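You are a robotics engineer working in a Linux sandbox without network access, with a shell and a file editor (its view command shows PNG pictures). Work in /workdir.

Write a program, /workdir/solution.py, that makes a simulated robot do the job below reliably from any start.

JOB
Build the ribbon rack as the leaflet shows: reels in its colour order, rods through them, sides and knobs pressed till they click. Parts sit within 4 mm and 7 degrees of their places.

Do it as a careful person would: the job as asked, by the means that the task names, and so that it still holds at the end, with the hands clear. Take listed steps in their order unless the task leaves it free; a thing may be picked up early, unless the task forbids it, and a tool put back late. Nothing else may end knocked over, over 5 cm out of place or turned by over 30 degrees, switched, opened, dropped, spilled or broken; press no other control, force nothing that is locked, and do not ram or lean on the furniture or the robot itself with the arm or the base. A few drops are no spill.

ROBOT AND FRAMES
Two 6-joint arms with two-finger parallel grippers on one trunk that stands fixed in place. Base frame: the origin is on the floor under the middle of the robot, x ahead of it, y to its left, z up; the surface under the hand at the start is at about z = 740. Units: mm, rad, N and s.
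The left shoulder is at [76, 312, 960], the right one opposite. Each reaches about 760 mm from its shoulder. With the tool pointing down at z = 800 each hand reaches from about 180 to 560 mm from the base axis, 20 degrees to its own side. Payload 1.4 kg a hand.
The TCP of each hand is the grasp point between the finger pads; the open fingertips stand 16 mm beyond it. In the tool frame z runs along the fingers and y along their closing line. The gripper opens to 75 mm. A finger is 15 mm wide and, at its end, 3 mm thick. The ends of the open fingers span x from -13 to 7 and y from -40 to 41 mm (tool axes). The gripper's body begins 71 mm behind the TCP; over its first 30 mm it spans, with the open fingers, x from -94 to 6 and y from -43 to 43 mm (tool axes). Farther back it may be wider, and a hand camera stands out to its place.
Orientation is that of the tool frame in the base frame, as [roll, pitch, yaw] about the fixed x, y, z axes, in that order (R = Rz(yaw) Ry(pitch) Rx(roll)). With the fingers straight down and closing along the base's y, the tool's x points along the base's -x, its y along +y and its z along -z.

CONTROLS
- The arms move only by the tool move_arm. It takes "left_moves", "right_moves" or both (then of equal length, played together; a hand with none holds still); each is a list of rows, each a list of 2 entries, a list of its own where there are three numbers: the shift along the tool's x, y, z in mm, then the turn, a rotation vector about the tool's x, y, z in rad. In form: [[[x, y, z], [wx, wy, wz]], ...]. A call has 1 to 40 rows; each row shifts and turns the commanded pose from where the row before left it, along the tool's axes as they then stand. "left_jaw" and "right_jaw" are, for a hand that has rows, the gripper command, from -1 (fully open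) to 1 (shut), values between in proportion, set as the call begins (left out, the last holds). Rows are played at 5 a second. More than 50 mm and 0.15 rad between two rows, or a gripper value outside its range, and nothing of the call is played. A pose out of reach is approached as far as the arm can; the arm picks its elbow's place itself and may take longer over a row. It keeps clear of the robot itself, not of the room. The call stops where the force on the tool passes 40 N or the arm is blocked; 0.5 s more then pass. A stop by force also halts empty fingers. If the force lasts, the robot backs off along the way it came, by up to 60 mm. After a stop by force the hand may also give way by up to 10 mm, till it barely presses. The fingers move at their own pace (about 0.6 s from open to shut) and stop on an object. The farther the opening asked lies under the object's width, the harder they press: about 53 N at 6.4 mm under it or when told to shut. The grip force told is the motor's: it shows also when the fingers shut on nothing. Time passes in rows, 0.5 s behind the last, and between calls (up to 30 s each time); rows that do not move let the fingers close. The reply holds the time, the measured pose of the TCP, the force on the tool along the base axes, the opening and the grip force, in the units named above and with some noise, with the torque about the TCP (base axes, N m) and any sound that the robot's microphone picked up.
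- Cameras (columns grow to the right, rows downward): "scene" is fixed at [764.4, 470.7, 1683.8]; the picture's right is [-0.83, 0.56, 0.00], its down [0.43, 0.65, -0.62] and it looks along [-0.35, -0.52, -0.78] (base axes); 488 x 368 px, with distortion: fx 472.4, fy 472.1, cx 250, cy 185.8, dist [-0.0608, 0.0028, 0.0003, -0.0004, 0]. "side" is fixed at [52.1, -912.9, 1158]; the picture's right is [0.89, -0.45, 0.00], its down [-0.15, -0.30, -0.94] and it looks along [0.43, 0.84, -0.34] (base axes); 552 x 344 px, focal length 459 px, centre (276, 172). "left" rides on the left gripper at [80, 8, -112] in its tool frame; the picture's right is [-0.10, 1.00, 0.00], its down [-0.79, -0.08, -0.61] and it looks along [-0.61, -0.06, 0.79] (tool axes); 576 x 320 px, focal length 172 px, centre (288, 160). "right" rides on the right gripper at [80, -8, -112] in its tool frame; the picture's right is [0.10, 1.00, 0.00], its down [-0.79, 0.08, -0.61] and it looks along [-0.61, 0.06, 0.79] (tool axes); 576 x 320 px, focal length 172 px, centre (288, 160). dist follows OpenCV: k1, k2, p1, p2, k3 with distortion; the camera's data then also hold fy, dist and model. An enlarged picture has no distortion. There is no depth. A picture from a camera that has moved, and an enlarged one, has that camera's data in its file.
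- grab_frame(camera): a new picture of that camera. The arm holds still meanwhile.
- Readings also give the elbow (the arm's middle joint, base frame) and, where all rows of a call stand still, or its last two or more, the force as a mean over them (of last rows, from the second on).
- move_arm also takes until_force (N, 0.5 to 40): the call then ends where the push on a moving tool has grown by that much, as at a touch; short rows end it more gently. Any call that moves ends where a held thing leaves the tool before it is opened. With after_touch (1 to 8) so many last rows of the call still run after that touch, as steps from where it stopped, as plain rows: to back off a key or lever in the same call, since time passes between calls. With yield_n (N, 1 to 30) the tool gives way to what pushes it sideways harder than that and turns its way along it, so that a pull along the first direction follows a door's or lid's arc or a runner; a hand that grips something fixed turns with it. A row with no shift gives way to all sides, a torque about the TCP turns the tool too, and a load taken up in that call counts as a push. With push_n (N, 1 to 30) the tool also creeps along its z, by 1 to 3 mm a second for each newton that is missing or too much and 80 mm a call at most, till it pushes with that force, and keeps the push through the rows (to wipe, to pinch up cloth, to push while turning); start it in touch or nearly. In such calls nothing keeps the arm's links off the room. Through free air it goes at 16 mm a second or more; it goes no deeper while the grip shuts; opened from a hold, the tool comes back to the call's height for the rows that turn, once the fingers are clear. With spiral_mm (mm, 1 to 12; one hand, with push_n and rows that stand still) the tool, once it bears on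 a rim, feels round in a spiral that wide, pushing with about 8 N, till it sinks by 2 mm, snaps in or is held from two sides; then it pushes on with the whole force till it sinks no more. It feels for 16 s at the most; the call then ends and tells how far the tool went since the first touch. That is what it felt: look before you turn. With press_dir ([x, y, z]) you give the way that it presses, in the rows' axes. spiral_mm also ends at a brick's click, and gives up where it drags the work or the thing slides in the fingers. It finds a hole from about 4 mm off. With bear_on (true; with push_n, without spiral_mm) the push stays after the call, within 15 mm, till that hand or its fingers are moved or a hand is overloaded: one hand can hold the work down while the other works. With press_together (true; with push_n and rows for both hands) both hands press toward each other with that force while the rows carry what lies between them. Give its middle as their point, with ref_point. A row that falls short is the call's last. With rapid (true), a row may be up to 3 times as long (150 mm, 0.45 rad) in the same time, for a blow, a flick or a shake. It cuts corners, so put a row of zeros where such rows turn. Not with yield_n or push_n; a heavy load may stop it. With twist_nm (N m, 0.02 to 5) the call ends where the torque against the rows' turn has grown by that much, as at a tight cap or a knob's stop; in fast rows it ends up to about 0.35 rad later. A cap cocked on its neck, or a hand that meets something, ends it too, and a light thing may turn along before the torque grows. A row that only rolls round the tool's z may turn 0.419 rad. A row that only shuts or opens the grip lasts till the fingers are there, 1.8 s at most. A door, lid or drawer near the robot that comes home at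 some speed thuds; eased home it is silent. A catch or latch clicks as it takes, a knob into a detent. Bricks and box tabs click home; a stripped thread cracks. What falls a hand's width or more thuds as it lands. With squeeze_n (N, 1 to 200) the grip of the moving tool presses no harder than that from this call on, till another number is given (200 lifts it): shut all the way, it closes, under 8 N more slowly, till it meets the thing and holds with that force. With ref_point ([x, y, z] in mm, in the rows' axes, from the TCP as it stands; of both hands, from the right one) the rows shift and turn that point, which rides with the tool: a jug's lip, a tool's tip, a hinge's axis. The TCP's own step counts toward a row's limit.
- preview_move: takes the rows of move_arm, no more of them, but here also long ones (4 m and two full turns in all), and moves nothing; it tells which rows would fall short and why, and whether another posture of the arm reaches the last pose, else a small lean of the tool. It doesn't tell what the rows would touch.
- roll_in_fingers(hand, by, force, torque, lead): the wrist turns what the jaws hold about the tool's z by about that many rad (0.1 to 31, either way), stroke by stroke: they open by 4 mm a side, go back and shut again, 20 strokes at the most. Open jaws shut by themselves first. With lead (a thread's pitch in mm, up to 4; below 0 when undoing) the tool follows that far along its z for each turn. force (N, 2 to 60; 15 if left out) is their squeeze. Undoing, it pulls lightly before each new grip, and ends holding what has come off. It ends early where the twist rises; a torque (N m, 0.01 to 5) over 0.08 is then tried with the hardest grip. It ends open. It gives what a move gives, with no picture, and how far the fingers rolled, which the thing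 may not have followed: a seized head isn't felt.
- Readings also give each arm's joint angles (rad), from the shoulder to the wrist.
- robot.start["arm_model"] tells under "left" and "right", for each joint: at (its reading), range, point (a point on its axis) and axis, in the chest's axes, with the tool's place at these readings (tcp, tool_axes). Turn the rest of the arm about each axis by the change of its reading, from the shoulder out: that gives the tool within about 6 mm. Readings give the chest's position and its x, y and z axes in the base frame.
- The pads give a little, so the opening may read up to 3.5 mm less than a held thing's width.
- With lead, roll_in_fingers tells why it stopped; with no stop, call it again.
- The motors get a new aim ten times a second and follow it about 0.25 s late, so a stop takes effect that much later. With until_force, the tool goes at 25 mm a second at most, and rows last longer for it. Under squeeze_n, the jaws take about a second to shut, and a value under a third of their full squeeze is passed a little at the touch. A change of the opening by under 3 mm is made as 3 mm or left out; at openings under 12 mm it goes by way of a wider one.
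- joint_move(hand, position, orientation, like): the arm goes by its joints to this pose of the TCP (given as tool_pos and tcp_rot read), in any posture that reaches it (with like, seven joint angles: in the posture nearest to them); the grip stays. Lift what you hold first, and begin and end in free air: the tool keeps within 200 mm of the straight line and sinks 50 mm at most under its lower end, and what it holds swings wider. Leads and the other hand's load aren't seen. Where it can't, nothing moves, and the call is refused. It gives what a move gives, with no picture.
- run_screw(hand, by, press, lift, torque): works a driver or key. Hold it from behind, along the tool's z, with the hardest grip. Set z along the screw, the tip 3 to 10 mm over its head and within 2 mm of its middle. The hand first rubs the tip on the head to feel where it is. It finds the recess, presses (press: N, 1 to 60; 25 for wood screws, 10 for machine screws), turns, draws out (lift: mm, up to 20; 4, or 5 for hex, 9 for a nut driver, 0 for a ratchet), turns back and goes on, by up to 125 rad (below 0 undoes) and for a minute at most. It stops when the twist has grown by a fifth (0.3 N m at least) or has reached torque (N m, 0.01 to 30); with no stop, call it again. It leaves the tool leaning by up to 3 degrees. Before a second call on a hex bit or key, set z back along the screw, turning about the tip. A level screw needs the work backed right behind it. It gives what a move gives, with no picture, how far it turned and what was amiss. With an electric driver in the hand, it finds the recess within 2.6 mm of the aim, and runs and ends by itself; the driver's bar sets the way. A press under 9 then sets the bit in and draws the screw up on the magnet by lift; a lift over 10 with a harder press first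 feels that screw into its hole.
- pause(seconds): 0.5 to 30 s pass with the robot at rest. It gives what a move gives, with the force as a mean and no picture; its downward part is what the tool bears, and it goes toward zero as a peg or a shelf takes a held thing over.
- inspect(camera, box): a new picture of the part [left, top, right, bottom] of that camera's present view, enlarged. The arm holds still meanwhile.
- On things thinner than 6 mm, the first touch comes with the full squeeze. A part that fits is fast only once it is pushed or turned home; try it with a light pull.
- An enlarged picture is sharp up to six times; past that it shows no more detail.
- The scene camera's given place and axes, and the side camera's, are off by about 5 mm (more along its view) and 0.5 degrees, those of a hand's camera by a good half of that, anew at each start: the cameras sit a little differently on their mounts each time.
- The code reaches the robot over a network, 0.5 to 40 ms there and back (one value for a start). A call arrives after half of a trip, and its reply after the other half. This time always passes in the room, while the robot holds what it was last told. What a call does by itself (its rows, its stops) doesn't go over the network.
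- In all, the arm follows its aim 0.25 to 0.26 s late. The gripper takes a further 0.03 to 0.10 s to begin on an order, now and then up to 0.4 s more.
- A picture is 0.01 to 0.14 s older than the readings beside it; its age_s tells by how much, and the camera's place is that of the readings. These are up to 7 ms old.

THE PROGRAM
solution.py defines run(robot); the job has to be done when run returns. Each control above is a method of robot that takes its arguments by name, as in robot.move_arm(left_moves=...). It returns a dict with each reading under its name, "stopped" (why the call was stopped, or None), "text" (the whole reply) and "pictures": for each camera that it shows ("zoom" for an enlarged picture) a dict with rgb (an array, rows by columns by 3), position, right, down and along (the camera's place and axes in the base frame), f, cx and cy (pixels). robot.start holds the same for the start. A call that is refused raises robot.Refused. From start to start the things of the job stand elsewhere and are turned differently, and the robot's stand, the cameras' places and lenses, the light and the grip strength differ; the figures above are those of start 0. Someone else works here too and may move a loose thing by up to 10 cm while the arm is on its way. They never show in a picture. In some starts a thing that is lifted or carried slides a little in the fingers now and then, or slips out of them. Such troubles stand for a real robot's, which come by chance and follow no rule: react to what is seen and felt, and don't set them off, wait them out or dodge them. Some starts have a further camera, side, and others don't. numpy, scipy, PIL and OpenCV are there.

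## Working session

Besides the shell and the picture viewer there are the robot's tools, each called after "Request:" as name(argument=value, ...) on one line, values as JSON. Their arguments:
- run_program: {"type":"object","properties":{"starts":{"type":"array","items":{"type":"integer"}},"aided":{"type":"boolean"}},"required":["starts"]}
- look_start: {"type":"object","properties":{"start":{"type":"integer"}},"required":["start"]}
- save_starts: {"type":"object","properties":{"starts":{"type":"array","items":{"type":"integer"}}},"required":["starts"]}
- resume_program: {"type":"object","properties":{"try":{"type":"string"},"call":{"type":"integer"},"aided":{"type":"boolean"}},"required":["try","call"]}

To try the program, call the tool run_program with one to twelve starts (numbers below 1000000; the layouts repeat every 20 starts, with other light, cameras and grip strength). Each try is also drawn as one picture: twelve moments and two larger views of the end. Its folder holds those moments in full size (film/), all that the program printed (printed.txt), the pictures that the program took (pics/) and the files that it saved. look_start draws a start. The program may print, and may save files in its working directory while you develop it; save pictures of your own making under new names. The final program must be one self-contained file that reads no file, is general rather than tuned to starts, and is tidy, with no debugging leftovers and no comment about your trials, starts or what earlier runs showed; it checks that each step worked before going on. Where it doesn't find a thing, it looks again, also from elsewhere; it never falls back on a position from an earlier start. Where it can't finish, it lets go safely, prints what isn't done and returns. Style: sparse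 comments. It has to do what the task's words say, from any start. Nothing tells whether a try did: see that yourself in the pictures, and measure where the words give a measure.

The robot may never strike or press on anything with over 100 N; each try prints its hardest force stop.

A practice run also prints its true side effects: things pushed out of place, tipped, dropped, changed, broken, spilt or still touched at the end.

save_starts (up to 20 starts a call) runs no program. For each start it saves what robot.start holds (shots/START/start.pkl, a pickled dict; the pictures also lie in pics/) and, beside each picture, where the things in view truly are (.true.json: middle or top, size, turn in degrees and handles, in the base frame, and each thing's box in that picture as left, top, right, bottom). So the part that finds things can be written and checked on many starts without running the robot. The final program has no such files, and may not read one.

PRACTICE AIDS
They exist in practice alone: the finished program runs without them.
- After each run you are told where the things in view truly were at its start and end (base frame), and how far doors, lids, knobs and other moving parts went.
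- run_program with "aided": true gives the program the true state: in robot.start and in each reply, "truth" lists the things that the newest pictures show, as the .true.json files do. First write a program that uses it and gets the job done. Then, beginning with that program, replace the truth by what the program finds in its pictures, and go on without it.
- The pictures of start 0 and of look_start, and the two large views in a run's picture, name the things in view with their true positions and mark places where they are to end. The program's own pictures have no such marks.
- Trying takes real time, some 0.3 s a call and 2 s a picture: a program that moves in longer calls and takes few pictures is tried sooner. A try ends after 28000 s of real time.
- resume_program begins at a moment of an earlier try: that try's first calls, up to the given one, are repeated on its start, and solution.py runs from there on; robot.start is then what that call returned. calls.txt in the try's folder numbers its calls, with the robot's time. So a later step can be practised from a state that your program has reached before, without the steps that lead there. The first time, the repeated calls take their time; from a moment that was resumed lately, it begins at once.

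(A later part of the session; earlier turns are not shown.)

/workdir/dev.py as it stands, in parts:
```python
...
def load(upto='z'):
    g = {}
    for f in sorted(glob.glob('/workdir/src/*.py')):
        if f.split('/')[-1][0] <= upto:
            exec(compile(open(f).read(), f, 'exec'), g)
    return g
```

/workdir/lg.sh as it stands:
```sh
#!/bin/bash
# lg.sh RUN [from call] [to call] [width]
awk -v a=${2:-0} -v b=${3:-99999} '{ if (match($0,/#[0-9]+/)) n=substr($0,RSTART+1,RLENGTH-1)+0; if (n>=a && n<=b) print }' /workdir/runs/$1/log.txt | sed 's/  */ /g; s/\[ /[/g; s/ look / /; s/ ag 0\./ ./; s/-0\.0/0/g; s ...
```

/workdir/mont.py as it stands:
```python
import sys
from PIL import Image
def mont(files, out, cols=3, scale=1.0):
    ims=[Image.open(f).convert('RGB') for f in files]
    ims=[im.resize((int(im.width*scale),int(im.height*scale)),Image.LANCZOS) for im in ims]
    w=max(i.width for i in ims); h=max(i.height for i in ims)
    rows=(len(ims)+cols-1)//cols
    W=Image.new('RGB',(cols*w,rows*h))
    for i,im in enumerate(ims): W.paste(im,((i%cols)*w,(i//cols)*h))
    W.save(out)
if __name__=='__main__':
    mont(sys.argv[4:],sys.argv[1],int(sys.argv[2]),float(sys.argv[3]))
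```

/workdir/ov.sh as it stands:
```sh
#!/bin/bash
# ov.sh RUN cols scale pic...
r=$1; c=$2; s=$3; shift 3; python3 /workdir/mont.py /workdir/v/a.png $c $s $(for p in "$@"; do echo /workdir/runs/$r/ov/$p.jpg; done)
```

View /workdir/v/a.png

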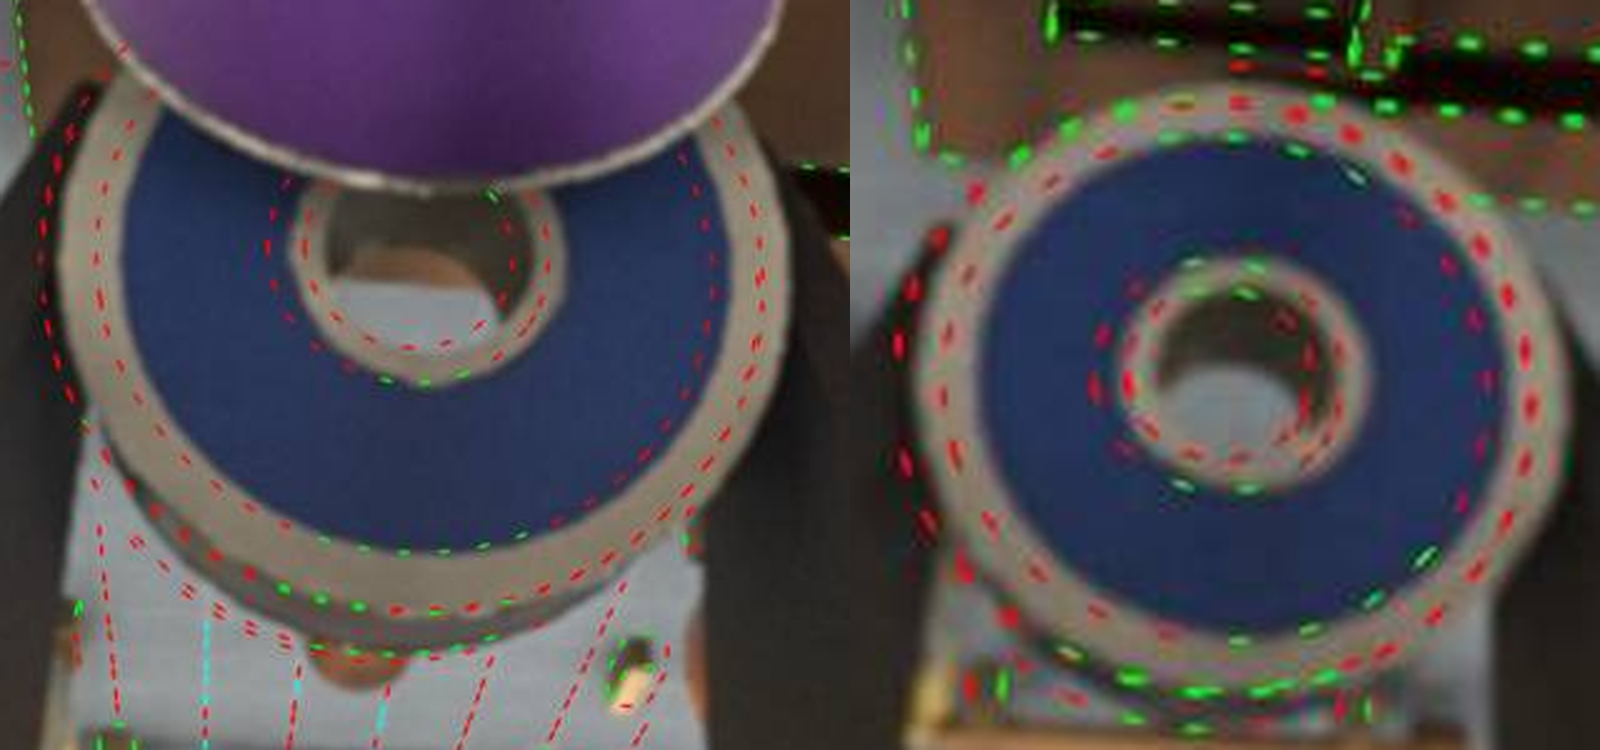

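```bash
cd /workdir && python3 - <<'E'
import pickle,glob,numpy as np
np.set_printoptions(suppress=True,precision=1,linewidth=200)
for r in sorted(glob.glob('runs/024_*')):
    out=[];last=[None,None]
    for f in sorted(glob.glob(r+'/ck_[0-9]*.pkl'),key=lambda f:int(f.split('_')[-1][:-4])):
        s=pickle.load(open(f,'rb'))
        for i,a in enumerate(s['arms']):
            if a['grip'] is not None and (last[i] is None or np.abs(last[i]-a['grip']).max()>1e-6):
                last[i]=a['grip']; out.append('%s%.0f:%.1f'%(a['name'][0],a['width'],a['grip'][1,3]))
    print(r,*out)
E
grep -h "jaws" runs/024_start37/log.txt | tr -d '\n' | sed 's/ *jaws//g'; echo; ./lg.sh 024_start37 370 560
```

```text
runs/024_start20 r54:0.3 r54:0.3 r54:0.3 l54:-0.0 r54:0.3 r54:0.3 r54:0.3 r54:0.3 r54:0.3 r54:0.3 l12:-0.0 r12:-0.1 l22:0.1 l22:-0.0 r22:0.2 l22:-0.1 l22:0.1 r22:0.2 r22:0.2 r22:0.4
runs/024_start28 r54:0.0 r54:0.0 r54:-0.1 r54:0.0 l21:-0.6 r54:-0.1 r54:0.1 r54:0.0 l21:0.0 r54:0.2 r54:0.1 l12:0.1 r12:-0.2 l22:0.2 l22:0.2 r22:0.1 l22:0.1 r22:0.1 l22:0.0 r22:-0.0
runs/024_start37 r22:0.8 r54:-0.1 r54:-0.5 r54:-1.7 r54:0.0 r54:0.2 r54:0.3 r54:-0.0 r54:0.2 r54:0.0 r54:0.2 r54:0.0 r54:0.1 l21:-0.7 r54:-0.3 r54:0.1 l12:0.0 l12:-0.1 r12:-0.0 r12:-0.0 l22:0.1 l22:0.0 r22:0.5 r22:-0.3 l22:-0.0 r22:-0.0 r22:-0.1
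runs/024_start38 r22:0.3 r54:-0.0 r54:-0.2 r54:-0.2 r54:-0.2 l54:0.0 r54:-0.0 l54:0.0 l54:0.0 l54:0.0 l54:-0.1 r54:-0.1 l12:0.4 l12:0.5 r12:-0.1 l22:0.2 l22:-0.2
 r 23.7 r 53.5 r 53.5 r 21.0 r 54.0 r 53.8 r 53.8 r 53.8 r 54.4 r 53.5 r 53.5 l 21.0 r 54.2 r 53.5 l 11.3 r 11.3 l 20.4 r 20.6 l 20.4 r 20.6 r 20.4 l 20.4 l 20.6 r 20.4 l 20.4 r 21.0
 #371 r p120 .59 d0.6 b0.69 | 0.57 [-44.5 -56.2 101.2] r [15.5 0.1] slip 1.5 err [2.3 0.4 0.8]
 #373 r p121 .71 d0.3 b0.83 | 0.77 [-45.2 -45.8 61.1] r [12.9 -0.2] slip -1.1
 #375 r p122 .61 d0.4 b0.76 | 0.70 [-44.8 -39.2 46.9] r [-0.4 0.5] slip -0.4
 #378 r p123 .68 d0.4 b0.79 | 0.68 [-45 -38.3 46.9] r [-0.3 1.3]
#378 t699 install left side
 #379 t699 pick left side left cost 4 w12 z[0.6 0 -0.8] rest None
 #383 l p124 .70 d3.4 b0.89 | 0.57 [34.6 375.2 12.5] r [0 0 -0.1]
 #385 l p125 .68 d0.6 b0.60 | 0.49 [35.1 375.5 12.5] r [0.2 -0.1 0.1]
 #388 l p126 .69 d1 b0.60 | 0.74 [37.9 375 13.6] r [-0.1 -0.8 0.2] slip -0.7
 #390 r p127 .84 d2 b0.76
 #390 t720 set_side left
 #393 l p128 .65 d2.5 b0.72 | 0.84 [-6.2 69.7 100.5] r [0.7 1.3 0.1] slip 0.6
 #396 l p129 .58 d1.9 b0.61 | 0.68 [-3.5 69.9 34.6] r [4.7 -5.3 -0.5] slip 0.3
 #399 l p130 .63 d0.8 b0.73 | 0.66 [2 56.4 43.9] r [2.2 -7.3 0.5] slip 0
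 #402 l p131 .63 d1.3 b0.73 | 0.58 [4.1 54.2 43.2] r [2.5 -6.4 -0.1] slip 1.6
 #406 l p132 .61 d1.4 b0.71 | 0.62 [2.3 55.4 43.4] r [2.4 -6.5 0.6] slip 0.4
 #409 l p133 .60 d2.9 b0.71 | 0.59 [2.5 55 43.9] r [2.7 -7.6 -0.6] slip 0.5
 #413 l p134 .61 d2.8 b0.72 | 0.61 [3.5 56.1 43.9] r [1.8 -7.1 0.5] slip 0
 #416 l p135 .60 d1.8 b0.71 | 0.57 [4.3 56.1 43.8] r [2.6 -7.3 -0.5] slip 0.5
 #420 l p136 .60 d1.1 b0.72 | 0.60 [3.5 55 43.7] r [2.7 -6.7 0.7] slip 0.3
 #423 l p137 .61 d2.2 b0.71 | 0.58 [3.7 54.8 44.3] r [2.8 -7.9 -0.1] slip 0
 SNAG the left side does not find its slot
#424 t766 recover
#428 t771 install left side
 #430 r p138 .81 d0.2 b0.76
 #430 t771 set_side left
 #433 l p139 .63 d0.7 b0.74 | 0.75 [0.4 65.5 111.3] r [-0.5 0.1 -0.2] slip 1.2 err [0 1.1 -2.2]
 #436 l p140 .62 d2 b0.70 | 0.67 [3.7 66.1 44.9] r [2.1 -7.1 0.8] slip -0.9 err [1.2 0.9 -1.5]
 #439 l p141 .59 d0.5 b0.65 | 0.63 [1.2 60.2 38.2] r [3.3 -6.7 0.6] slip -0.1
 #442 l p142 .61 d0.5 b0.64 | 0.67 [0.8 60.4 28.8] r [3.2 -6.5 -0.1] slip 0.1
 #445 l p143 .61 d2 b0.63 | 0.68 [0.5 60.9 28.3] r [0.5 -7.8 0.6] slip 0.2
 #448 l p144 .60 d1 b0.65 | 0.63 [0.5 60.8 19.6] r [0.3 -0.2 0] slip 0
 #448 t791 press
 push left F [-10.6 11.6 10.1] at [0.1 59.9 71.4]
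 #450 move_arm heard: snap
 push left F [-4.7 4.2 15.7] at [-0.8 60.2 68.8]
 push left F [-4.3 3.9 2.7] at [0.5 59.7 71.8]
 push left F [-0.3 0 1.2] at [0.6 59.7 72.1]
#454 t800 install right side
 #455 t800 pick right side right cost 2 w12 z[0.4 0 -0.9] rest None
 #459 r p145 .63 d0.9 b0.85 | 0.64 [34.6 -375 12.5] r [0 0 0.1]
 #461 r p146 .59 d0.9 b0.60 | 0.53 [35 -375 12.5] r [-0.1 -0.1 0]
 settle x1 miss [0.9 -0.5 0.6] [-0.4 0 0.3]
 #465 r p147 .57 d0.5 b0.60 | 0.57 [35 -375.4 12.7] r [-0.1 -0.4 -0.1] slip -0.2
 TRUTH right side off by [-1.8 1 -11.1] at [28.5 -374 81] yaw -91 tilt 2
 #467 l p148 .88 d2 b0.84
 #467 t825 set_side right
 #470 r p149 .62 d1 b0.67 | 0.30 [-5.8 -66.3 96.9] r [-0.9 1.9 0.1] slip -0.1 err [0.1 -0.7 -10.8]
 #473 r p150 .66 d0.2 b0.70 | 0.36 [-7.6 -65.8 44.7] r [-2.4 -6.3 -0.2] slip -0.9 err [1.8 -0.2 -10.3]
 TRUTH right side off by [2.7 -0.8 -8.8] at [2.5 -61 70] yaw -90 tilt 8
 #476 r p151 .64 d1.2 b0.64 | 0.38 [4 -62.3 44.6] r [-3.4 -6.9 -0.2] slip 0.6 err [1.6 -0.4 -9.1]
 #479 r p152 .64 d0.7 b0.67 | 0.26 [9.7 -61.8 42.2] r [-3.5 -9.5 0.5] slip -0.8 err [0.3 -1 -8.5]
 #479 t841 find_in_hand right
 refit 0.52 [0 -60.8 69.2] [-3.5 -2.9 0.1] 1 views
 TRUTH right side off by [5.4 -0.4 -1.2] at [5.5 -61 68] yaw -90 tilt 5
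 #482 r p153 .68 d0.1 b0.68 | 0.50 [1.1 -62.5 33.8] r [-3.5 -2.3 0.7] slip 0.6 err [4.5 -0.2 -0.6]
 #486 r p154 .66 d1.4 b0.63 | 0.50 [-1.8 -60.1 33.4] r [-3.7 -5.8 0.1] slip 0.2 err [3.6 0.3 0]
 #489 r p155 .68 d0.7 b0.64 | 0.62 [1.7 -60.2 30.3] r [-3.8 -7.4 0.1] slip -0.8 err [3 0.3 0.2]
 #492 r p156 .66 d1.8 b0.65 | 0.75 [0.4 -60.8 27.9] r [-0.8 -7.6 -0.3] slip 0
 #495 r p157 .68 d1.5 b0.66 | 0.71 [6 -60.9 29.8] r [-0.5 -1.7 0.2] slip -0.3
 SNAG the right side does not go into its slot
#495 t858 recover
#499 t865 install right side
 #501 l p158 .86 d0 b0.84
 #501 t865 set_side right
 #504 r p159 .68 d0.5 b0.68 | 0.68 [-2.3 -66.8 100.1] r [-0.1 0.8 0.1] slip 0.6
 #507 r p160 .70 d1.2 b0.69 | 0.69 [2.9 -63.9 42] r [-2.5 -7.1 -0.5] slip -0.7
 #510 r p161 .68 d1.8 b0.64 | 0.68 [-2.2 -60 34.3] r [-3.4 -6 -0.1] slip 0.1
 #513 r p162 .68 d0.6 b0.62 | 0.77 [0.9 -60.5 27.7] r [-3 -6.8 0] slip 0
 #516 r p163 .67 d1.8 b0.68 | 0.72 [-1.4 -60.9 28.9] r [-0.5 -7.6 -0.1] slip 0
 #519 r p164 .69 d1.3 b0.68 | 0.73 [0.3 -61 19.4] r [-0.3 -0.4 -0.1] slip -0.1
 #519 t883 press
 push right F [-10.4 -1.4 10.8] at [-0.4 -61.6 81.3]
 #521 move_arm heard: snap
 push right F [-6.2 0 17.7] at [-1 -61.8 79.5]
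 push right F [4 0.9 3.2] at [-0.6 -61.7 80.8]
 push right F [1.3 0.5 1.6] at [-0.6 -61.8 80.9]
#525 t892 install left rod
 #526 t892 pick left rod left cost 5.3 w22 z[0.7 0 -0.7] rest None
 #530 l p165 .72 d0.8 b0.85 | 0.83 [-31.9 305.1 19] r [0 89.7]
 #532 l p166 .66 d0.8 b0.72 | 0.76 [-31.2 305.2 19] r [0 -89.6]
 settle x1 miss [-0.2 0.6 -0.1] [0.3 -0.2 0.4]
 #536 l p167 .63 d0.9 b0.83 | 0.65 [-32.3 306.3 18.8] r [0.9 -88.8] slip -0.9 tip [115.7 308.5 21] err [0.2 -1.8 -0.9]
 #538 r p168 .79 d1.5 b0.71
 #538 t915 set_rod left
 #541 l p169 .67 d2.6 b0.62 | 0.87 [47.9 243.8 66.2] r [2.3 0.9] slip 1.6 tip [49.9 96 60.3] err [-1.4 -0.8 1.4]
 #544 l p170 .67 d0.5 b0.58 | 0.56 [45.6 227.5 47.4] r [1.8 0] slip 1.7 tip [45.4 79.6 42.9] err [-1.1 0.7 1.6]
 settle x1 miss [-0.2 -0.5 -0.5] [-0.4 -0.2 0.1]
 #547 l p171 .67 d0.7 b0.60 | 0.71 [45 220.5 45.8] r [-2.3 0] slip -2.1 tip [44.7 72.6 52]
 #550 l p172 .70 d0.6 b0.61 | 0.72 [46.7 211.2 45.6] r [0.7 0.3] slip 0 tip [47.1 63.2 43.9]
 #553 l p173 .69 d0.8 b0.78 | 0.78 [46.5 189.6 44.8] r [0.5 0.4] slip 0 tip [47 41.6 43.5]
 #556 l p174 .68 d0.3 b0.77 | 0.69 [45.9 168.2 44.5] r [0.6 0.5] slip 0 tip [46.9 20.2 42.9]
 #559 l p175 .71 d0.1 b0.77 | 0.70 [45.9 146.5 45.2] r [0.5 0.3] slip 0 tip [46.4 -1.5 43.9]
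```

```bash
cd /workdir && ./ov.sh 024_start37 2 0.65 038 016 130 131
```

```text
(no output)
```

View /workdir/v/a.png

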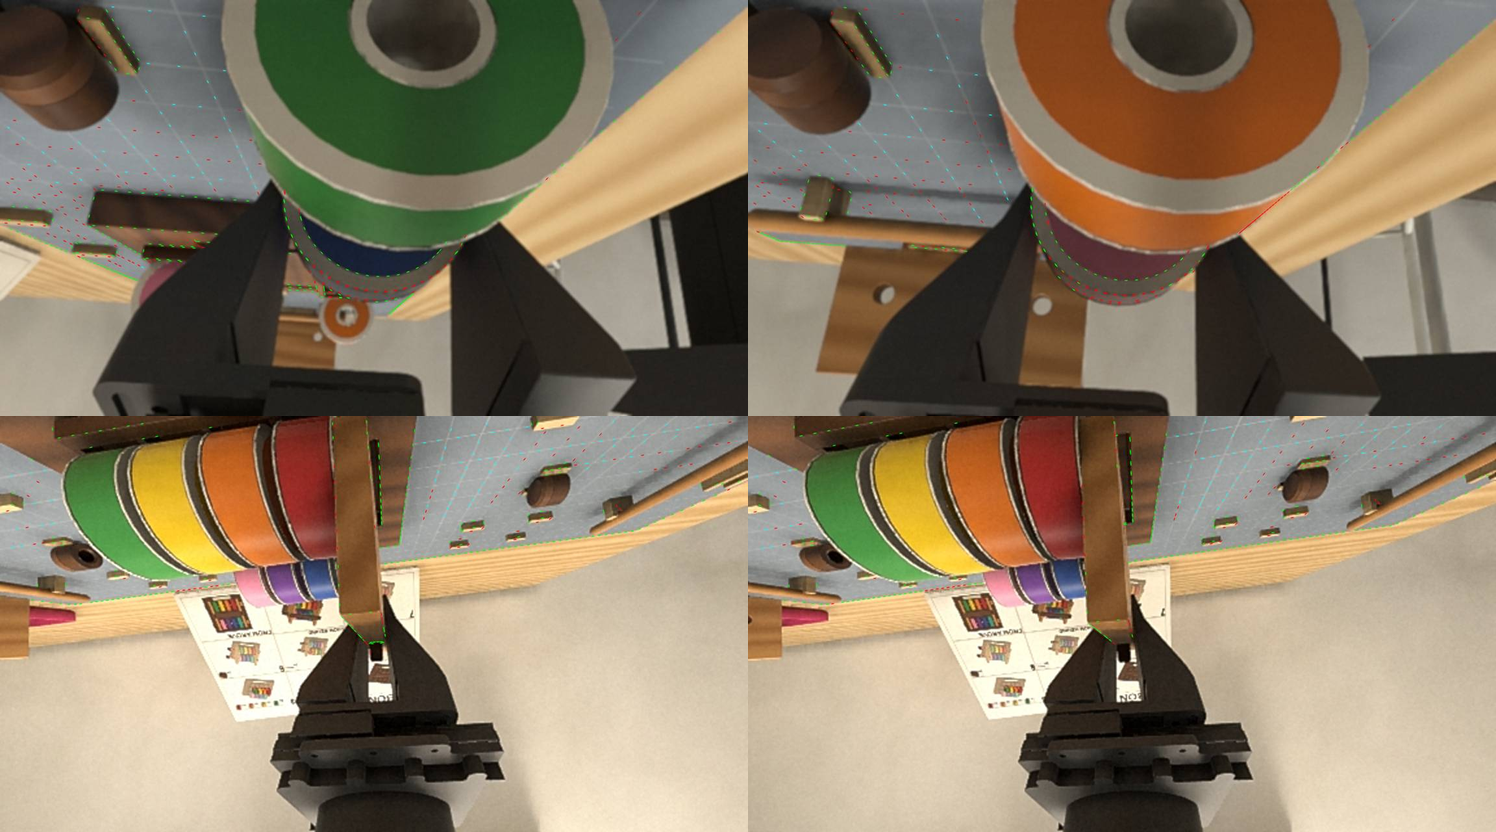

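```bash
cd /workdir && grep -n "set_rod\|SNAG" runs/024_start20/log.txt | cut -c1-80 | tr '\n' ';'; echo; ./lg.sh 024_start20 440 690 | grep -v "TRUTH\|settle" | cut -c1-135
```

```text
85:    SNAG the teal reel does not sit in its place;165:    SNAG the yellow reel does not sit in its place;302:  #351 t618 set_rod left;358:  #435 t753 set_rod left;410:    SNAG the right rod sticks;420:  #507 t835 set_rod left;492:    SNAG the right rod sticks;517:  #645 t993 set_rod left;
 #442 l p134 .70 d0.9 b0.63 | 0.62 [-43.2 231.9 45.2] r [0.8 0.4] slip 0.7 tip [-41.9 83.9 43.2]
 #447 l p135 .71 d0.2 b0.62 | 0.69 [-44.8 220 47.9] r [0.3 -0.4] slip 0.2 tip [-45.5 72 47.3]
 #450 l p136 .69 d0.3 b0.60 | 0.63 [-47.4 212.2 44.5] r [0.4 0.3] slip 0 tip [-46.4 64.2 43.6]
 #453 l p137 .67 d0.8 b0.66 | 0.52 [-46.4 193.5 40.1] r [1.3 0.3] slip 0 tip [-45.4 45.6 36.7] err [0.1 0 4.3]
 #456 l p138 .67 d0.4 b0.67 | 0.59 [-46.3 174.2 39.9] r [1.2 0.4] slip 0 tip [-45.1 26.2 37] err [-0.1 -0.6 4.3]
 #459 l p139 .67 d0.7 b0.66 | 0.64 [-46.6 155.5 41] r [1.3 0.6] slip 0 tip [-44.9 7.6 37.8] err [0 0.1 4.3]
 #462 l p140 .69 d0.5 b0.63 | 0.66 [-46 135.5 40.7] r [0.8 0.2] slip 0 tip [-45.4 -12.5 38.7] err [0.9 0.2 5.1]
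 #465 l p141 .68 d0.6 b0.61 | 0.64 [-46.1 115.9 40.7] r [0.9 0.3] slip 0 tip [-45 -32.1 38.5] err [0.8 -0.2 5.2]
 #468 l p142 .70 d0.7 b0.64 | 0.60 [-45.9 105.2 40.4] r [1.3 0.9] slip 0 tip [-43.4 -42.7 37.2] err [0.1 0.3 7.9]
 #471 l p143 .70 d0.1 b0.63 | 0.60 [-45.9 105 40.5] r [1.3 0.9] slip 0 tip [-43.4 -43 37.1] err [0.1 -0.4 7.9]
 #474 l p144 .71 d0.6 b0.65 | 0.61 [-46.1 104.7 40.6] r [1.5 0.7] slip 0 tip [-44 -43.2 36.9] err [0.5 -0.1 7]
 #477 l p145 .70 d1.2 b0.64 | 0.59 [-46.3 105.8 40.5] r [1.4 0.9] slip 0 tip [-43.9 -42.1 37.1] err [0.5 -0.2 6.9]
 #480 l p146 .70 d0.7 b0.65 | 0.54 [-46.2 104.7 40.7] r [1.5 1] slip 0 tip [-43.5 -43.2 37] err [0.4 -0.1 6.9]
 #483 l p147 .71 d1.5 b0.65 | 0.64 [-45.8 104.8 40.6] r [1.2 0.8] slip 0 tip [-43.5 -43.1 37.7] err [0.1 -0.1 7.6]
 #486 l p148 .69 d1.5 b0.61 | 0.60 [-45.8 102.3 41] r [1.3 0.5] slip 0 tip [-44.4 -45.6 37.7] err [0.6 0.4 7.4]
 #489 l p149 .70 d0.6 b0.64 | 0.57 [-46.2 103.5 40.8] r [1.4 1] slip 0 tip [-43.5 -44.4 37.3] err [0.4 0.2 6.6]
 #492 l p150 .72 d2 b0.66 | 0.62 [-44.9 103.8 40.9] r [1.2 0.8] slip 0 tip [-42.9 -44.1 38] err [0.4 0 6.3]
 #495 l p151 .70 d1.6 b0.62 | 0.55 [-45.4 100.8 40.8] r [0.9 0.7] slip 0 tip [-43.5 -47.2 38.7] err [-0.1 0.1 7.1]
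 #498 l p152 .70 d0.5 b0.63 | 0.57 [-45.9 97.9 41.4] r [1.2 0.8] slip 0 tip [-43.8 -50 38.5] err [0.4 0 6.8]
 #501 l p153 .72 d0.3 b0.65 | 0.60 [-45.5 97.2 41.1] r [1.1 0.9] slip 0 tip [-43.3 -50.8 38.4] err [0.9 -0.2 7]
 SNAG the right rod sticks
#501 t826 recover
#505 t835 install right rod
 #507 r p154 .80 d0.5 b0.79
 #507 t835 set_rod left
 #510 l p155 .69 d1.3 b0.66 | 0.91 [-47.7 243.9 63.3] r [1.3 0.4] slip 0.8 tip [-46.8 96 60] err [-1.4 0.4 2]
 #513 l p156 .71 d0.8 b0.62 | 0.62 [-43.5 227.3 47] r [-1.1 -0.7] slip -1.2 tip [-45.4 79.4 49.9]
 #517 l p157 .70 d0.6 b0.61 | 0.62 [-45.5 219 45.3] r [1.4 0.4] slip 1.4 tip [-44.6 71 41.8]
 #520 l p158 .69 d0.7 b0.59 | 0.62 [-48.3 214.9 42.5] r [-0.2 0.6] slip -1.4 tip [-46.9 66.9 43]
 #523 l p159 .72 d0.5 b0.63 | 0.67 [-41.7 221.7 49.7] r [-1.4 -0.7] slip -0.7 tip [-43.7 73.8 53.4]
 #527 l p160 .71 d0.7 b0.61 | 0.67 [-44.6 220.8 47.2] r [0.2 0.3] slip -0.1 tip [-44 72.8 46.9]
 #530 l p161 .70 d0.4 b0.60 | 0.68 [-48.6 213.9 43.1] r [-0.1 0.5] slip -0.9 tip [-47.5 65.9 43.3]
 #533 l p162 .68 d1.4 b0.62 | 0.44 [-47 222.1 48.6] r [0.8 -0.6] slip 1 tip [-48.6 74.1 46.6]
 #538 l p163 .69 d1.4 b0.64 | 0.56 [-40.3 220.2 49.3] r [-1.7 0.6] slip -1.6 tip [-39 72.3 53.9] err [1 -1.9 -1.6]
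 #541 l p164 .71 d0.9 b0.61 | 0.65 [-44.7 214.3 42.6] r [-0.4 0.6] slip -1.2 tip [-43.4 66.3 43.7]
 #544 l p165 .71 d1.2 b0.62 | 0.62 [-46.6 223 45] r [0.1 -0.2] slip 0.1 tip [-47.4 75 44.8]
 #549 l p166 .69 d0.8 b0.60 | 0.54 [-44.6 218.7 45] r [-0.6 0] slip -0.6 tip [-44.9 70.7 46.8]
 #552 l p167 .71 d0.5 b0.60 | 0.60 [-48.3 214.4 42.3] r [1.1 0.7] slip 0.1 tip [-46.6 66.4 39.6]
 #555 l p168 .72 d0.7 b0.61 | 0.64 [-45 222.1 49.1] r [-0.2 -0.1] slip 0 tip [-45.4 74.1 49.7]
 #558 l p169 .70 d0.6 b0.61 | 0.63 [-44.2 219.8 45.3] r [-0.1 0.2] slip -0.2 tip [-43.8 71.8 45.7]
 #561 l p170 .70 d0.3 b0.62 | 0.60 [-46.9 214.6 40.5] r [0.4 0.6] slip -0.7 tip [-45.6 66.6 39.5]
 #564 l p171 .72 d0.6 b0.62 | 0.64 [-42.5 221.7 47.4] r [-0.3 -0.1] slip 0 tip [-43 73.7 48.2]
 #566 l p172 .72 d0.2 b0.61 | 0.61 [-42.4 222.1 47.4] r [-0.3 -0.1] slip 0 tip [-43 74.1 48.2]
 #569 l p173 .68 d0.7 b0.57 | 0.60 [-44.7 208.9 45.7] r [0.4 0.2] slip -0.1 tip [-44.5 60.9 44.7]
 #572 l p174 .69 d0.8 b0.65 | 0.65 [-46.7 187.5 42.7] r [0.2 0.4] slip 0 tip [-45.8 39.5 42.3]
 #575 l p175 .69 d0.1 b0.64 | 0.66 [-45.3 164 43.5] r [0.3 0.2] slip 0 tip [-44.8 16 42.9]
 #578 l p176 .70 d0.7 b0.64 | 0.59 [-46.2 142.4 42.2] r [0.6 0.2] slip 0 tip [-46 -5.6 40.8] err [1.3 -0.6 2.3]
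 #581 l p177 .70 d0.2 b0.65 | 0.55 [-46.1 121.8 41.7] r [0.5 0.5] slip 0 tip [-45.1 -26.2 40.5] err [0.9 0 3.7]
 #584 l p178 .70 d0.9 b0.68 | 0.50 [-46 105.4 41.9] r [1.2 0.6] slip 0 tip [-44.6 -42.5 38.8] err [1.5 -0.8 5.4]
 #587 l p179 .70 d0.4 b0.67 | 0.57 [-46.3 103.1 42] r [1.2 0.7] slip 0 tip [-44.9 -44.8 39] err [0.9 -0.5 5.2]
 #590 l p180 .71 d0.4 b0.67 | 0.43 [-46 100.1 42] r [1.1 0.6] slip 0 tip [-44.8 -47.9 39.4] err [0.7 -0.5 5]
 #593 l p181 .70 d0.2 b0.65 | 0.41 [-46.3 98.3 42.3] r [1.3 0.7] slip 0 tip [-44.8 -49.6 39] err [0.9 -0.7 5]
 #596 l p182 .70 d0.2 b0.67 | 0.41 [-46.2 96 42.4] r [1.4 0.8] slip 0 tip [-44.5 -51.9 39] err [0.7 -0.4 5]
 #599 l p183 .70 d0.2 b0.67 | 0.38 [-45.9 94.1 42.5] r [1.1 1] slip 0 tip [-43.5 -53.9 39.7] err [1.2 -0.5 4.6]
 #602 l p184 .69 d0.5 b0.67 | 0.29 [-45.6 92.6 42.7] r [1.3 0.7] slip 0 tip [-44 -55.4 39.4] err [1.2 -0.9 4.6]
 #605 l p185 .69 d0.1 b0.64 | 0.39 [-46 92.6 42.8] r [1.5 0.6] slip 0 tip [-44.6 -55.3 39] err [0.7 -1 4.7]
 #608 l p186 .69 d1.1 b0.66 | 0.50 [-45.8 92.9 42.8] r [1.3 0.7] slip 0 tip [-44.3 -55.1 39.5] err [1.5 -1.1 4.5]
 #611 l p187 .69 d0.5 b0.66 | 0.37 [-45.9 93.1 42.7] r [0.8 0.8] slip 0 tip [-44 -54.9 40.7] err [1.4 -1.3 5]
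 #614 l p188 .70 d0.3 b0.65 | 0.39 [-46 93.2 42.9] r [1.1 0.6] slip 0 tip [-44.8 -54.7 40.1] err [0.8 -1.4 5.2]
 #617 l p189 .70 d0.3 b0.66 | 0.47 [-46 93.4 42.8] r [1.1 0.6] slip 0 tip [-44.8 -54.6 40.1] err [0.8 -1.5 5.3]
 SNAG the right rod sticks
#617 t949 recover
#621 t958 install right rod
 #622 t958 put_down left
 #624 l p190 .63 d2.2 b0.57 | 0.74 [-17.2 117.1 40.5] r [2.8 87.2] slip 0.6 tip [130.6 115.7 33.4]
 #626 l p191 .60 d0.2 b0.57 | 0.68 [-14.5 114.9 21] r [2.1 87.9] slip -0.2 tip [133.4 114.5 15.6]
 #630 l p192 .58 d1.1 b0.54 | 0.65 [-14.7 114.2 10.2] r [-2.1 -87.9] slip -0.1 tip [133.2 114.6 4.8]
 #633 l p193 .69 d1 b0.66 | 0.76 [-14.2 109.5 10.7] r [-2.7 -87.2]
 #633 t978 pick right rod left cost 5.6 w22 z[0.7 -0.1 -0.7] rest None
 #636 l p194 .63 d0.9 b0.56 | 0.84 [-14.1 109.4 10.6] r [-3 -87]
 #638 l p195 .60 d0.8 b0.54 | 0.87 [-13.4 109.4 10.6] r [-2.6 -87.4]
 #643 l p196 .61 d1 b0.61 | 0.71 [-12.8 110.5 10.4] r [-1.7 -88.3] slip -0.8 tip [135.1 112.5 6.1]
 #645 r p197 .79 d0.6 b0.81
 #645 t993 set_rod left
 #648 l p198 .70 d0.9 b0.65 | 0.82 [-45.6 239.2 67.1] r [-0.2 -0.1] slip -0.3 tip [-46.4 91.2 67.6] err [1.6 0 -1.5]
 #651 l p199 .70 d0.7 b0.61 | 0.64 [-44.8 229.8 44] r [0.7 0.5] slip 0.5 tip [-44 81.8 42.3]
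 #656 l p200 .72 d0.2 b0.61 | 0.66 [-44.6 220.4 44.5] r [0.4 0] slip 0 tip [-45.1 72.4 43.6]
 #659 l p201 .70 d0.4 b0.61 | 0.63 [-46.3 209.1 44.7] r [-0.4 0.5] slip -0.9 tip [-45.5 61.1 45.7]
 #662 l p202 .70 d0.5 b0.66 | 0.71 [-45.9 187.2 43.9] r [-0.1 0.4] slip 0 tip [-45.4 39.2 44.3]
 #665 l p203 .70 d0.3 b0.66 | 0.75 [-45.9 164.7 44.4] r [0.3 0.3] slip 0 tip [-45.5 16.7 43.8]
 #668 l p204 .70 d0.5 b0.65 | 0.68 [-44.8 142.1 44.5] r [0.4 0.2] slip 0 tip [-44.8 -5.9 43.7]
 #671 l p205 .71 d0.4 b0.66 | 0.63 [-45.8 121.2 43.7] r [0.3 0.3] slip 0 tip [-45.6 -26.8 43.1]
 #674 l p206 .70 d0.3 b0.63 | 0.58 [-45.7 99.3 44.9] r [0.3 0.2] slip 0 tip [-45.7 -48.7 44.3]
 #677 l p207 .70 d0.1 b0.63 | 0.70 [-45.2 92 45.1] r [0.3 0.1] slip 0 tip [-45.5 -56 44.4]
 #680 l p208 .72 d0.3 b0.64 | 0.68 [-45.7 85.7 44.6] r [0.4 0.3] slip 0 tip [-45.4 -62.3 43.8]
 #683 l p209 .70 d0.6 b0.63 | 0.50 [-44.7 68.6 45.1] r [0 0.3] slip 0 tip [-44.5 -79.4 45.2]
 #686 l p210 .70 d0.3 b0.64 | 0.50 [-44.7 68.8 45] r [0.4 0.4] slip 0 tip [-44.2 -79.2 44.1]
 #689 l p211 .69 d0.6 b0.63 | 0.49 [-44.6 68.9 45] r [0.5 0.4] slip 0 tip [-44.1 -79.1 43.9]
```

```bash
cd /workdir && ./ov.sh 024_start20 2 0.65 156 156b 157 157b
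```

```text
(no output)
```

View /workdir/v/a.png

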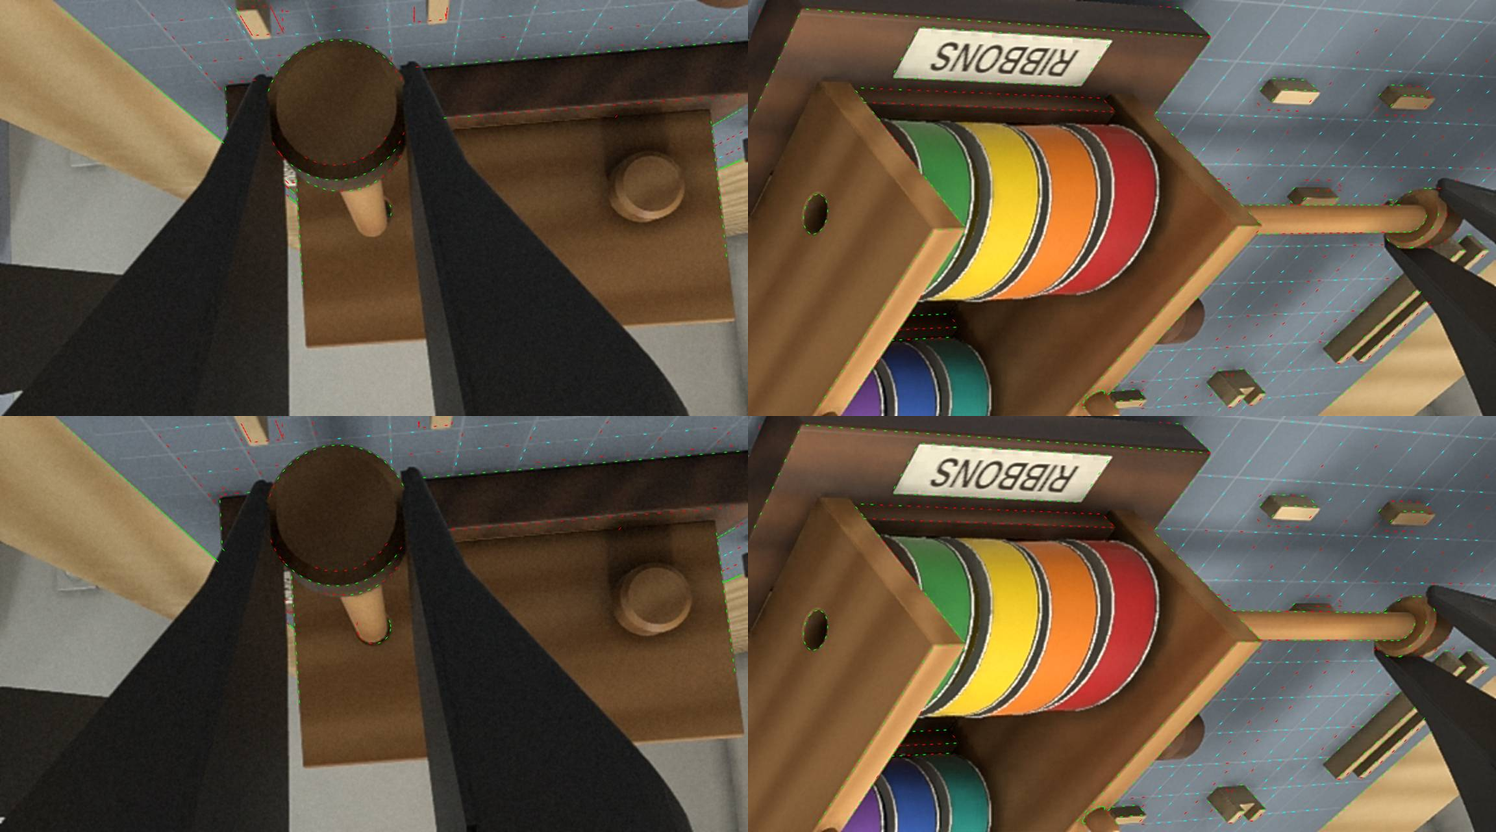

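```bash
cd /workdir && grep -n "#.*\(set_rod\|set_knob\|install left knob\)\|SNAG" runs/024_start28/log.txt | cut -c1-60 | head -12| tr '\n' ';'; echo; ./lg.sh 024_start28 590 660 | cut -c1-150; ./lg.sh 024_start38 20 60
```

```text
67:    SNAG the blue reel does not go in;287:  #341 t634 set_rod left;344:  #419 t757 set_rod left;384:    SNAG the right rod sticks;390:  #487 t833 set_rod left;425:    SNAG the grip on the knob missed;439:  #555 t916 set_knob right;464:#582 t956 install left knob;493:  #620 t1026 set_knob right;519:    SNAG the right hand cannot get there;524:#653 t1074 install left knob;526:    SNAG there is no place for the left knob;
 #595 l p176 .68 d0.7 b0.44 | 0.76 [37.1 199.7 10.6] r [1.2 0.7] slip 1.4
 #596 t983 put_down left
 #598 l p177 .72 d0.6 b0.75 | 0.76 [-46.2 191.7 38.5] r [-0.7 -44.8] slip -1
 #600 l p178 .73 d0.3 b0.67 | 0.78 [-47.5 193.2 20.2] r [-0.9 -45.4] slip -0.8
 settle x1 miss [0.6 -0.6 -1.1] [-0.2 0 -0.2]
 #603 l p179 .72 d0.3 b0.59 | 0.78 [-45.2 192.4 10.4] r [-0.6 -44.8] slip -0.6
 #606 l p180 .75 d1.2 b0.94 | 0.87 [-45.2 191.7 10.7] r [-0.9 -45.2]
 #606 t996 pick left knob right cost 5.1 w22 z[0.5 0.5 -0.7] rest None
 #610 r p181 .70 d2 b0.58 | 0.86 [-45.5 192 10.6] r [-1 -45]
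 #612 r p182 .63 d1.3 b0.60 | 0.83 [-44.5 192.4 10.2] r [-0.3 -44.9]
 settle x3 miss [-0.9 -0.1 -0.1] [0.4 0 -0.1]
 #618 r p183 .62 d1.1 b0.60 | 0.78 [-45 194 10] r [0.4 -44.9] slip -0.7
 #620 l p184 .85 d0.8 b0.80
 #620 t1026 set_knob right
 #622 r p185 .68 d1.5 b0.93 | 0.24 [42.8 -122.6 68.7] r [1 -0.4] slip -0.2 err [0.7 0.7 -2.7]
 #622 t1035 find_in_hand right
 refit 0.38 [45.1 -124.1 66.8] [2.4 -0.4] 1 views
 #624 r p186 .69 d0.7 b0.91 | 0.26 [43.2 -122.8 69] r [1 -0.4] slip -0.2 err [1.2 -0.2 -3]
 #626 r p187 .68 d0.8 b0.76 | 0.18 [43.9 -105.8 44.3] r [0 0.1] slip -0.2 err [0.1 0.2 -2.3]
 #626 t1038 find_in_hand right
 refit 0.33 [45.3 -102.7 39.8] [-8.3 0.1] 1 views
 #628 r p188 .69 d0.1 b0.75 | 0.18 [43.7 -106 44.1] r [-0.2 0.1] slip 0 err [0.1 0.2 -2.1]
 #631 l p189 .72 d0.9 b0.63
 #633 l p190 .62 d0.4 b0.61
 #636 r p191 .70 d0.2 b0.85 | 0.28 [42.7 -104.4 42.5] r [-0.4 0.3] slip 0.1 err [0.4 0.2 -2.6]
 settle x4 miss [0.1 -0.8 0.1] [-0.1 0 0.3]
 #641 r p192 .69 d0.6 b0.73 | 0.26 [44.7 -97.3 45.5] r [-0.7 0.6] slip 0.6 err [0.3 -1.2 -3.6]
 #641 t1061 find_in_hand right
 refit 0.30 [46.5 -104.7 40.6] [68.9 -0.1] 1 views
 #643 r p193 .68 d0.1 b0.74 | 0.18 [44.8 -98.4 44.6] r [-0.3 0.5] slip 0.1 err [0.1 -0.1 -2.6]
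 #645 r p194 .69 d0.2 b0.72 | 0.22 [44 -92.3 42.2] r [-0.3 -0.3] slip 0 err [0 -0.1 -2.2]
 #645 t1064 find_in_hand right
 refit 0.43 [45.4 -92.5 36.5] [-35.3 0.2] 1 views
 #647 r p195 .67 d0 b0.72 | 0.41 [43.9 -91.4 36.2] r [-35.7 0.1] slip 0.3 err [0.1 -0.9 3.8]
 SNAG the right hand cannot get there
#647 t1064 recover
#653 t1074 install left knob
 #654 t1074 put_down right
 SNAG there is no place for the left knob
#654 t1074 recover
#660 t1084 install left knob
 #21 r p6 .75 d2.1 b0.90
 missing p7 .82 {'rail': np.float64(0.21)}
 missing p8 .82 {'rail': np.float64(0.23)}
 #24 t43 find rail
 refit 0.08 [145.7 1.6 14.1] [-1.1 0.5 -0.8] 3 views
 refit 0.77 [121.8 -35 11.1] [-172.5 -16.6 -38.9] 3 views
 found p9 .02 [121.8 -35 11.1] [-172.5 -16.6 -38.9] [0.7 0 -0.1]
 #33 t43 pick rail right cost 7.9 w22 z[0.2 0 -1] rest [-90 -345]
 TRUTH rail off by [0.7 0 -0.1] at [122.5 -35 11] yaw 101 tilt 32
 #36 r p10 .71 d3.6 b0.87 | 0.77 [122.6 -34.6 11] r [-172.9 -16.5 -39.1]
 #38 r p11 .78 d0.6 b0.94 | 0.58 [122.8 -34.7 10.8] r [-172.4 -16.5 -41]
 #41 r p12 .63 d1.2 b0.84 | 0.27 [124 -34.6 11.3] r [-176.8 -17.3 -20.6] slip -0.6
 #41 t64 find_in_hand right
 refit 0.42 [139.5 -57.4 -33.5] [131.5 6.5 20.8] 1 views
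 TRUTH rail off by [-15 23.4 45.9] at [124.5 -34 12] yaw 102 tilt 34
 #43 r p13 .63 d0 b0.79 | 0.39 [139.5 -57.5 -33.7] r [130.5 7 20.2] slip 0.8 err [-15 23.4 45.7]
 #44 t67 put_down right
 TRUTH rail off by [5.9 19.2 46.9] at [-87.5 -325 80] yaw -92 tilt 52
 #47 r p14 .46 d5.7 b0.60 | 0.36 [-88.3 -342.3 31.6] r [-178.6 1.4 -0.2] slip 1.1 err [1.1 16.9 48.4]
 TRUTH rail off by [0.7 17.6 48.4] at [-91.5 -327 65] yaw -90 tilt 54
 #49 r p15 .53 d1.3 b0.60 | 0.38 [-92.9 -345.9 16.3] r [-179.4 0 1] slip 0.6 err [1.7 18.5 48.7]
 settle x1 miss [-0.6 -1 -0.5] [-0.4 0.2 0.3]
 TRUTH rail off by [0.4 6.8 37.5] at [-91.5 -343 51] yaw -90 tilt 37
 #52 r p16 .56 d1.5 b0.60 | 0.47 [-92.4 -351.4 14.6] r [177.4 0 -1] slip -0.8 err [1.3 7.9 36.5]
 TRUTH rail off by [1.3 -12.1 0.2] at [-91.5 -363 6] yaw -90 tilt 0
 #55 r p17 .54 d2.2 b0.60 | 0.58 [-92.3 -352.8 6.2] r [178.7 -0.4 0] err [0.8 -10.2 -0.2]
#55 t90 install pink reel
 #56 t90 pick pink reel right cost 4 w54 z[0 0.6 -0.8] rest None
 #60 r p18 .70 d3.4 b0.60 | 0.78 [-45.1 236.3 27] r [0 0.3]
```

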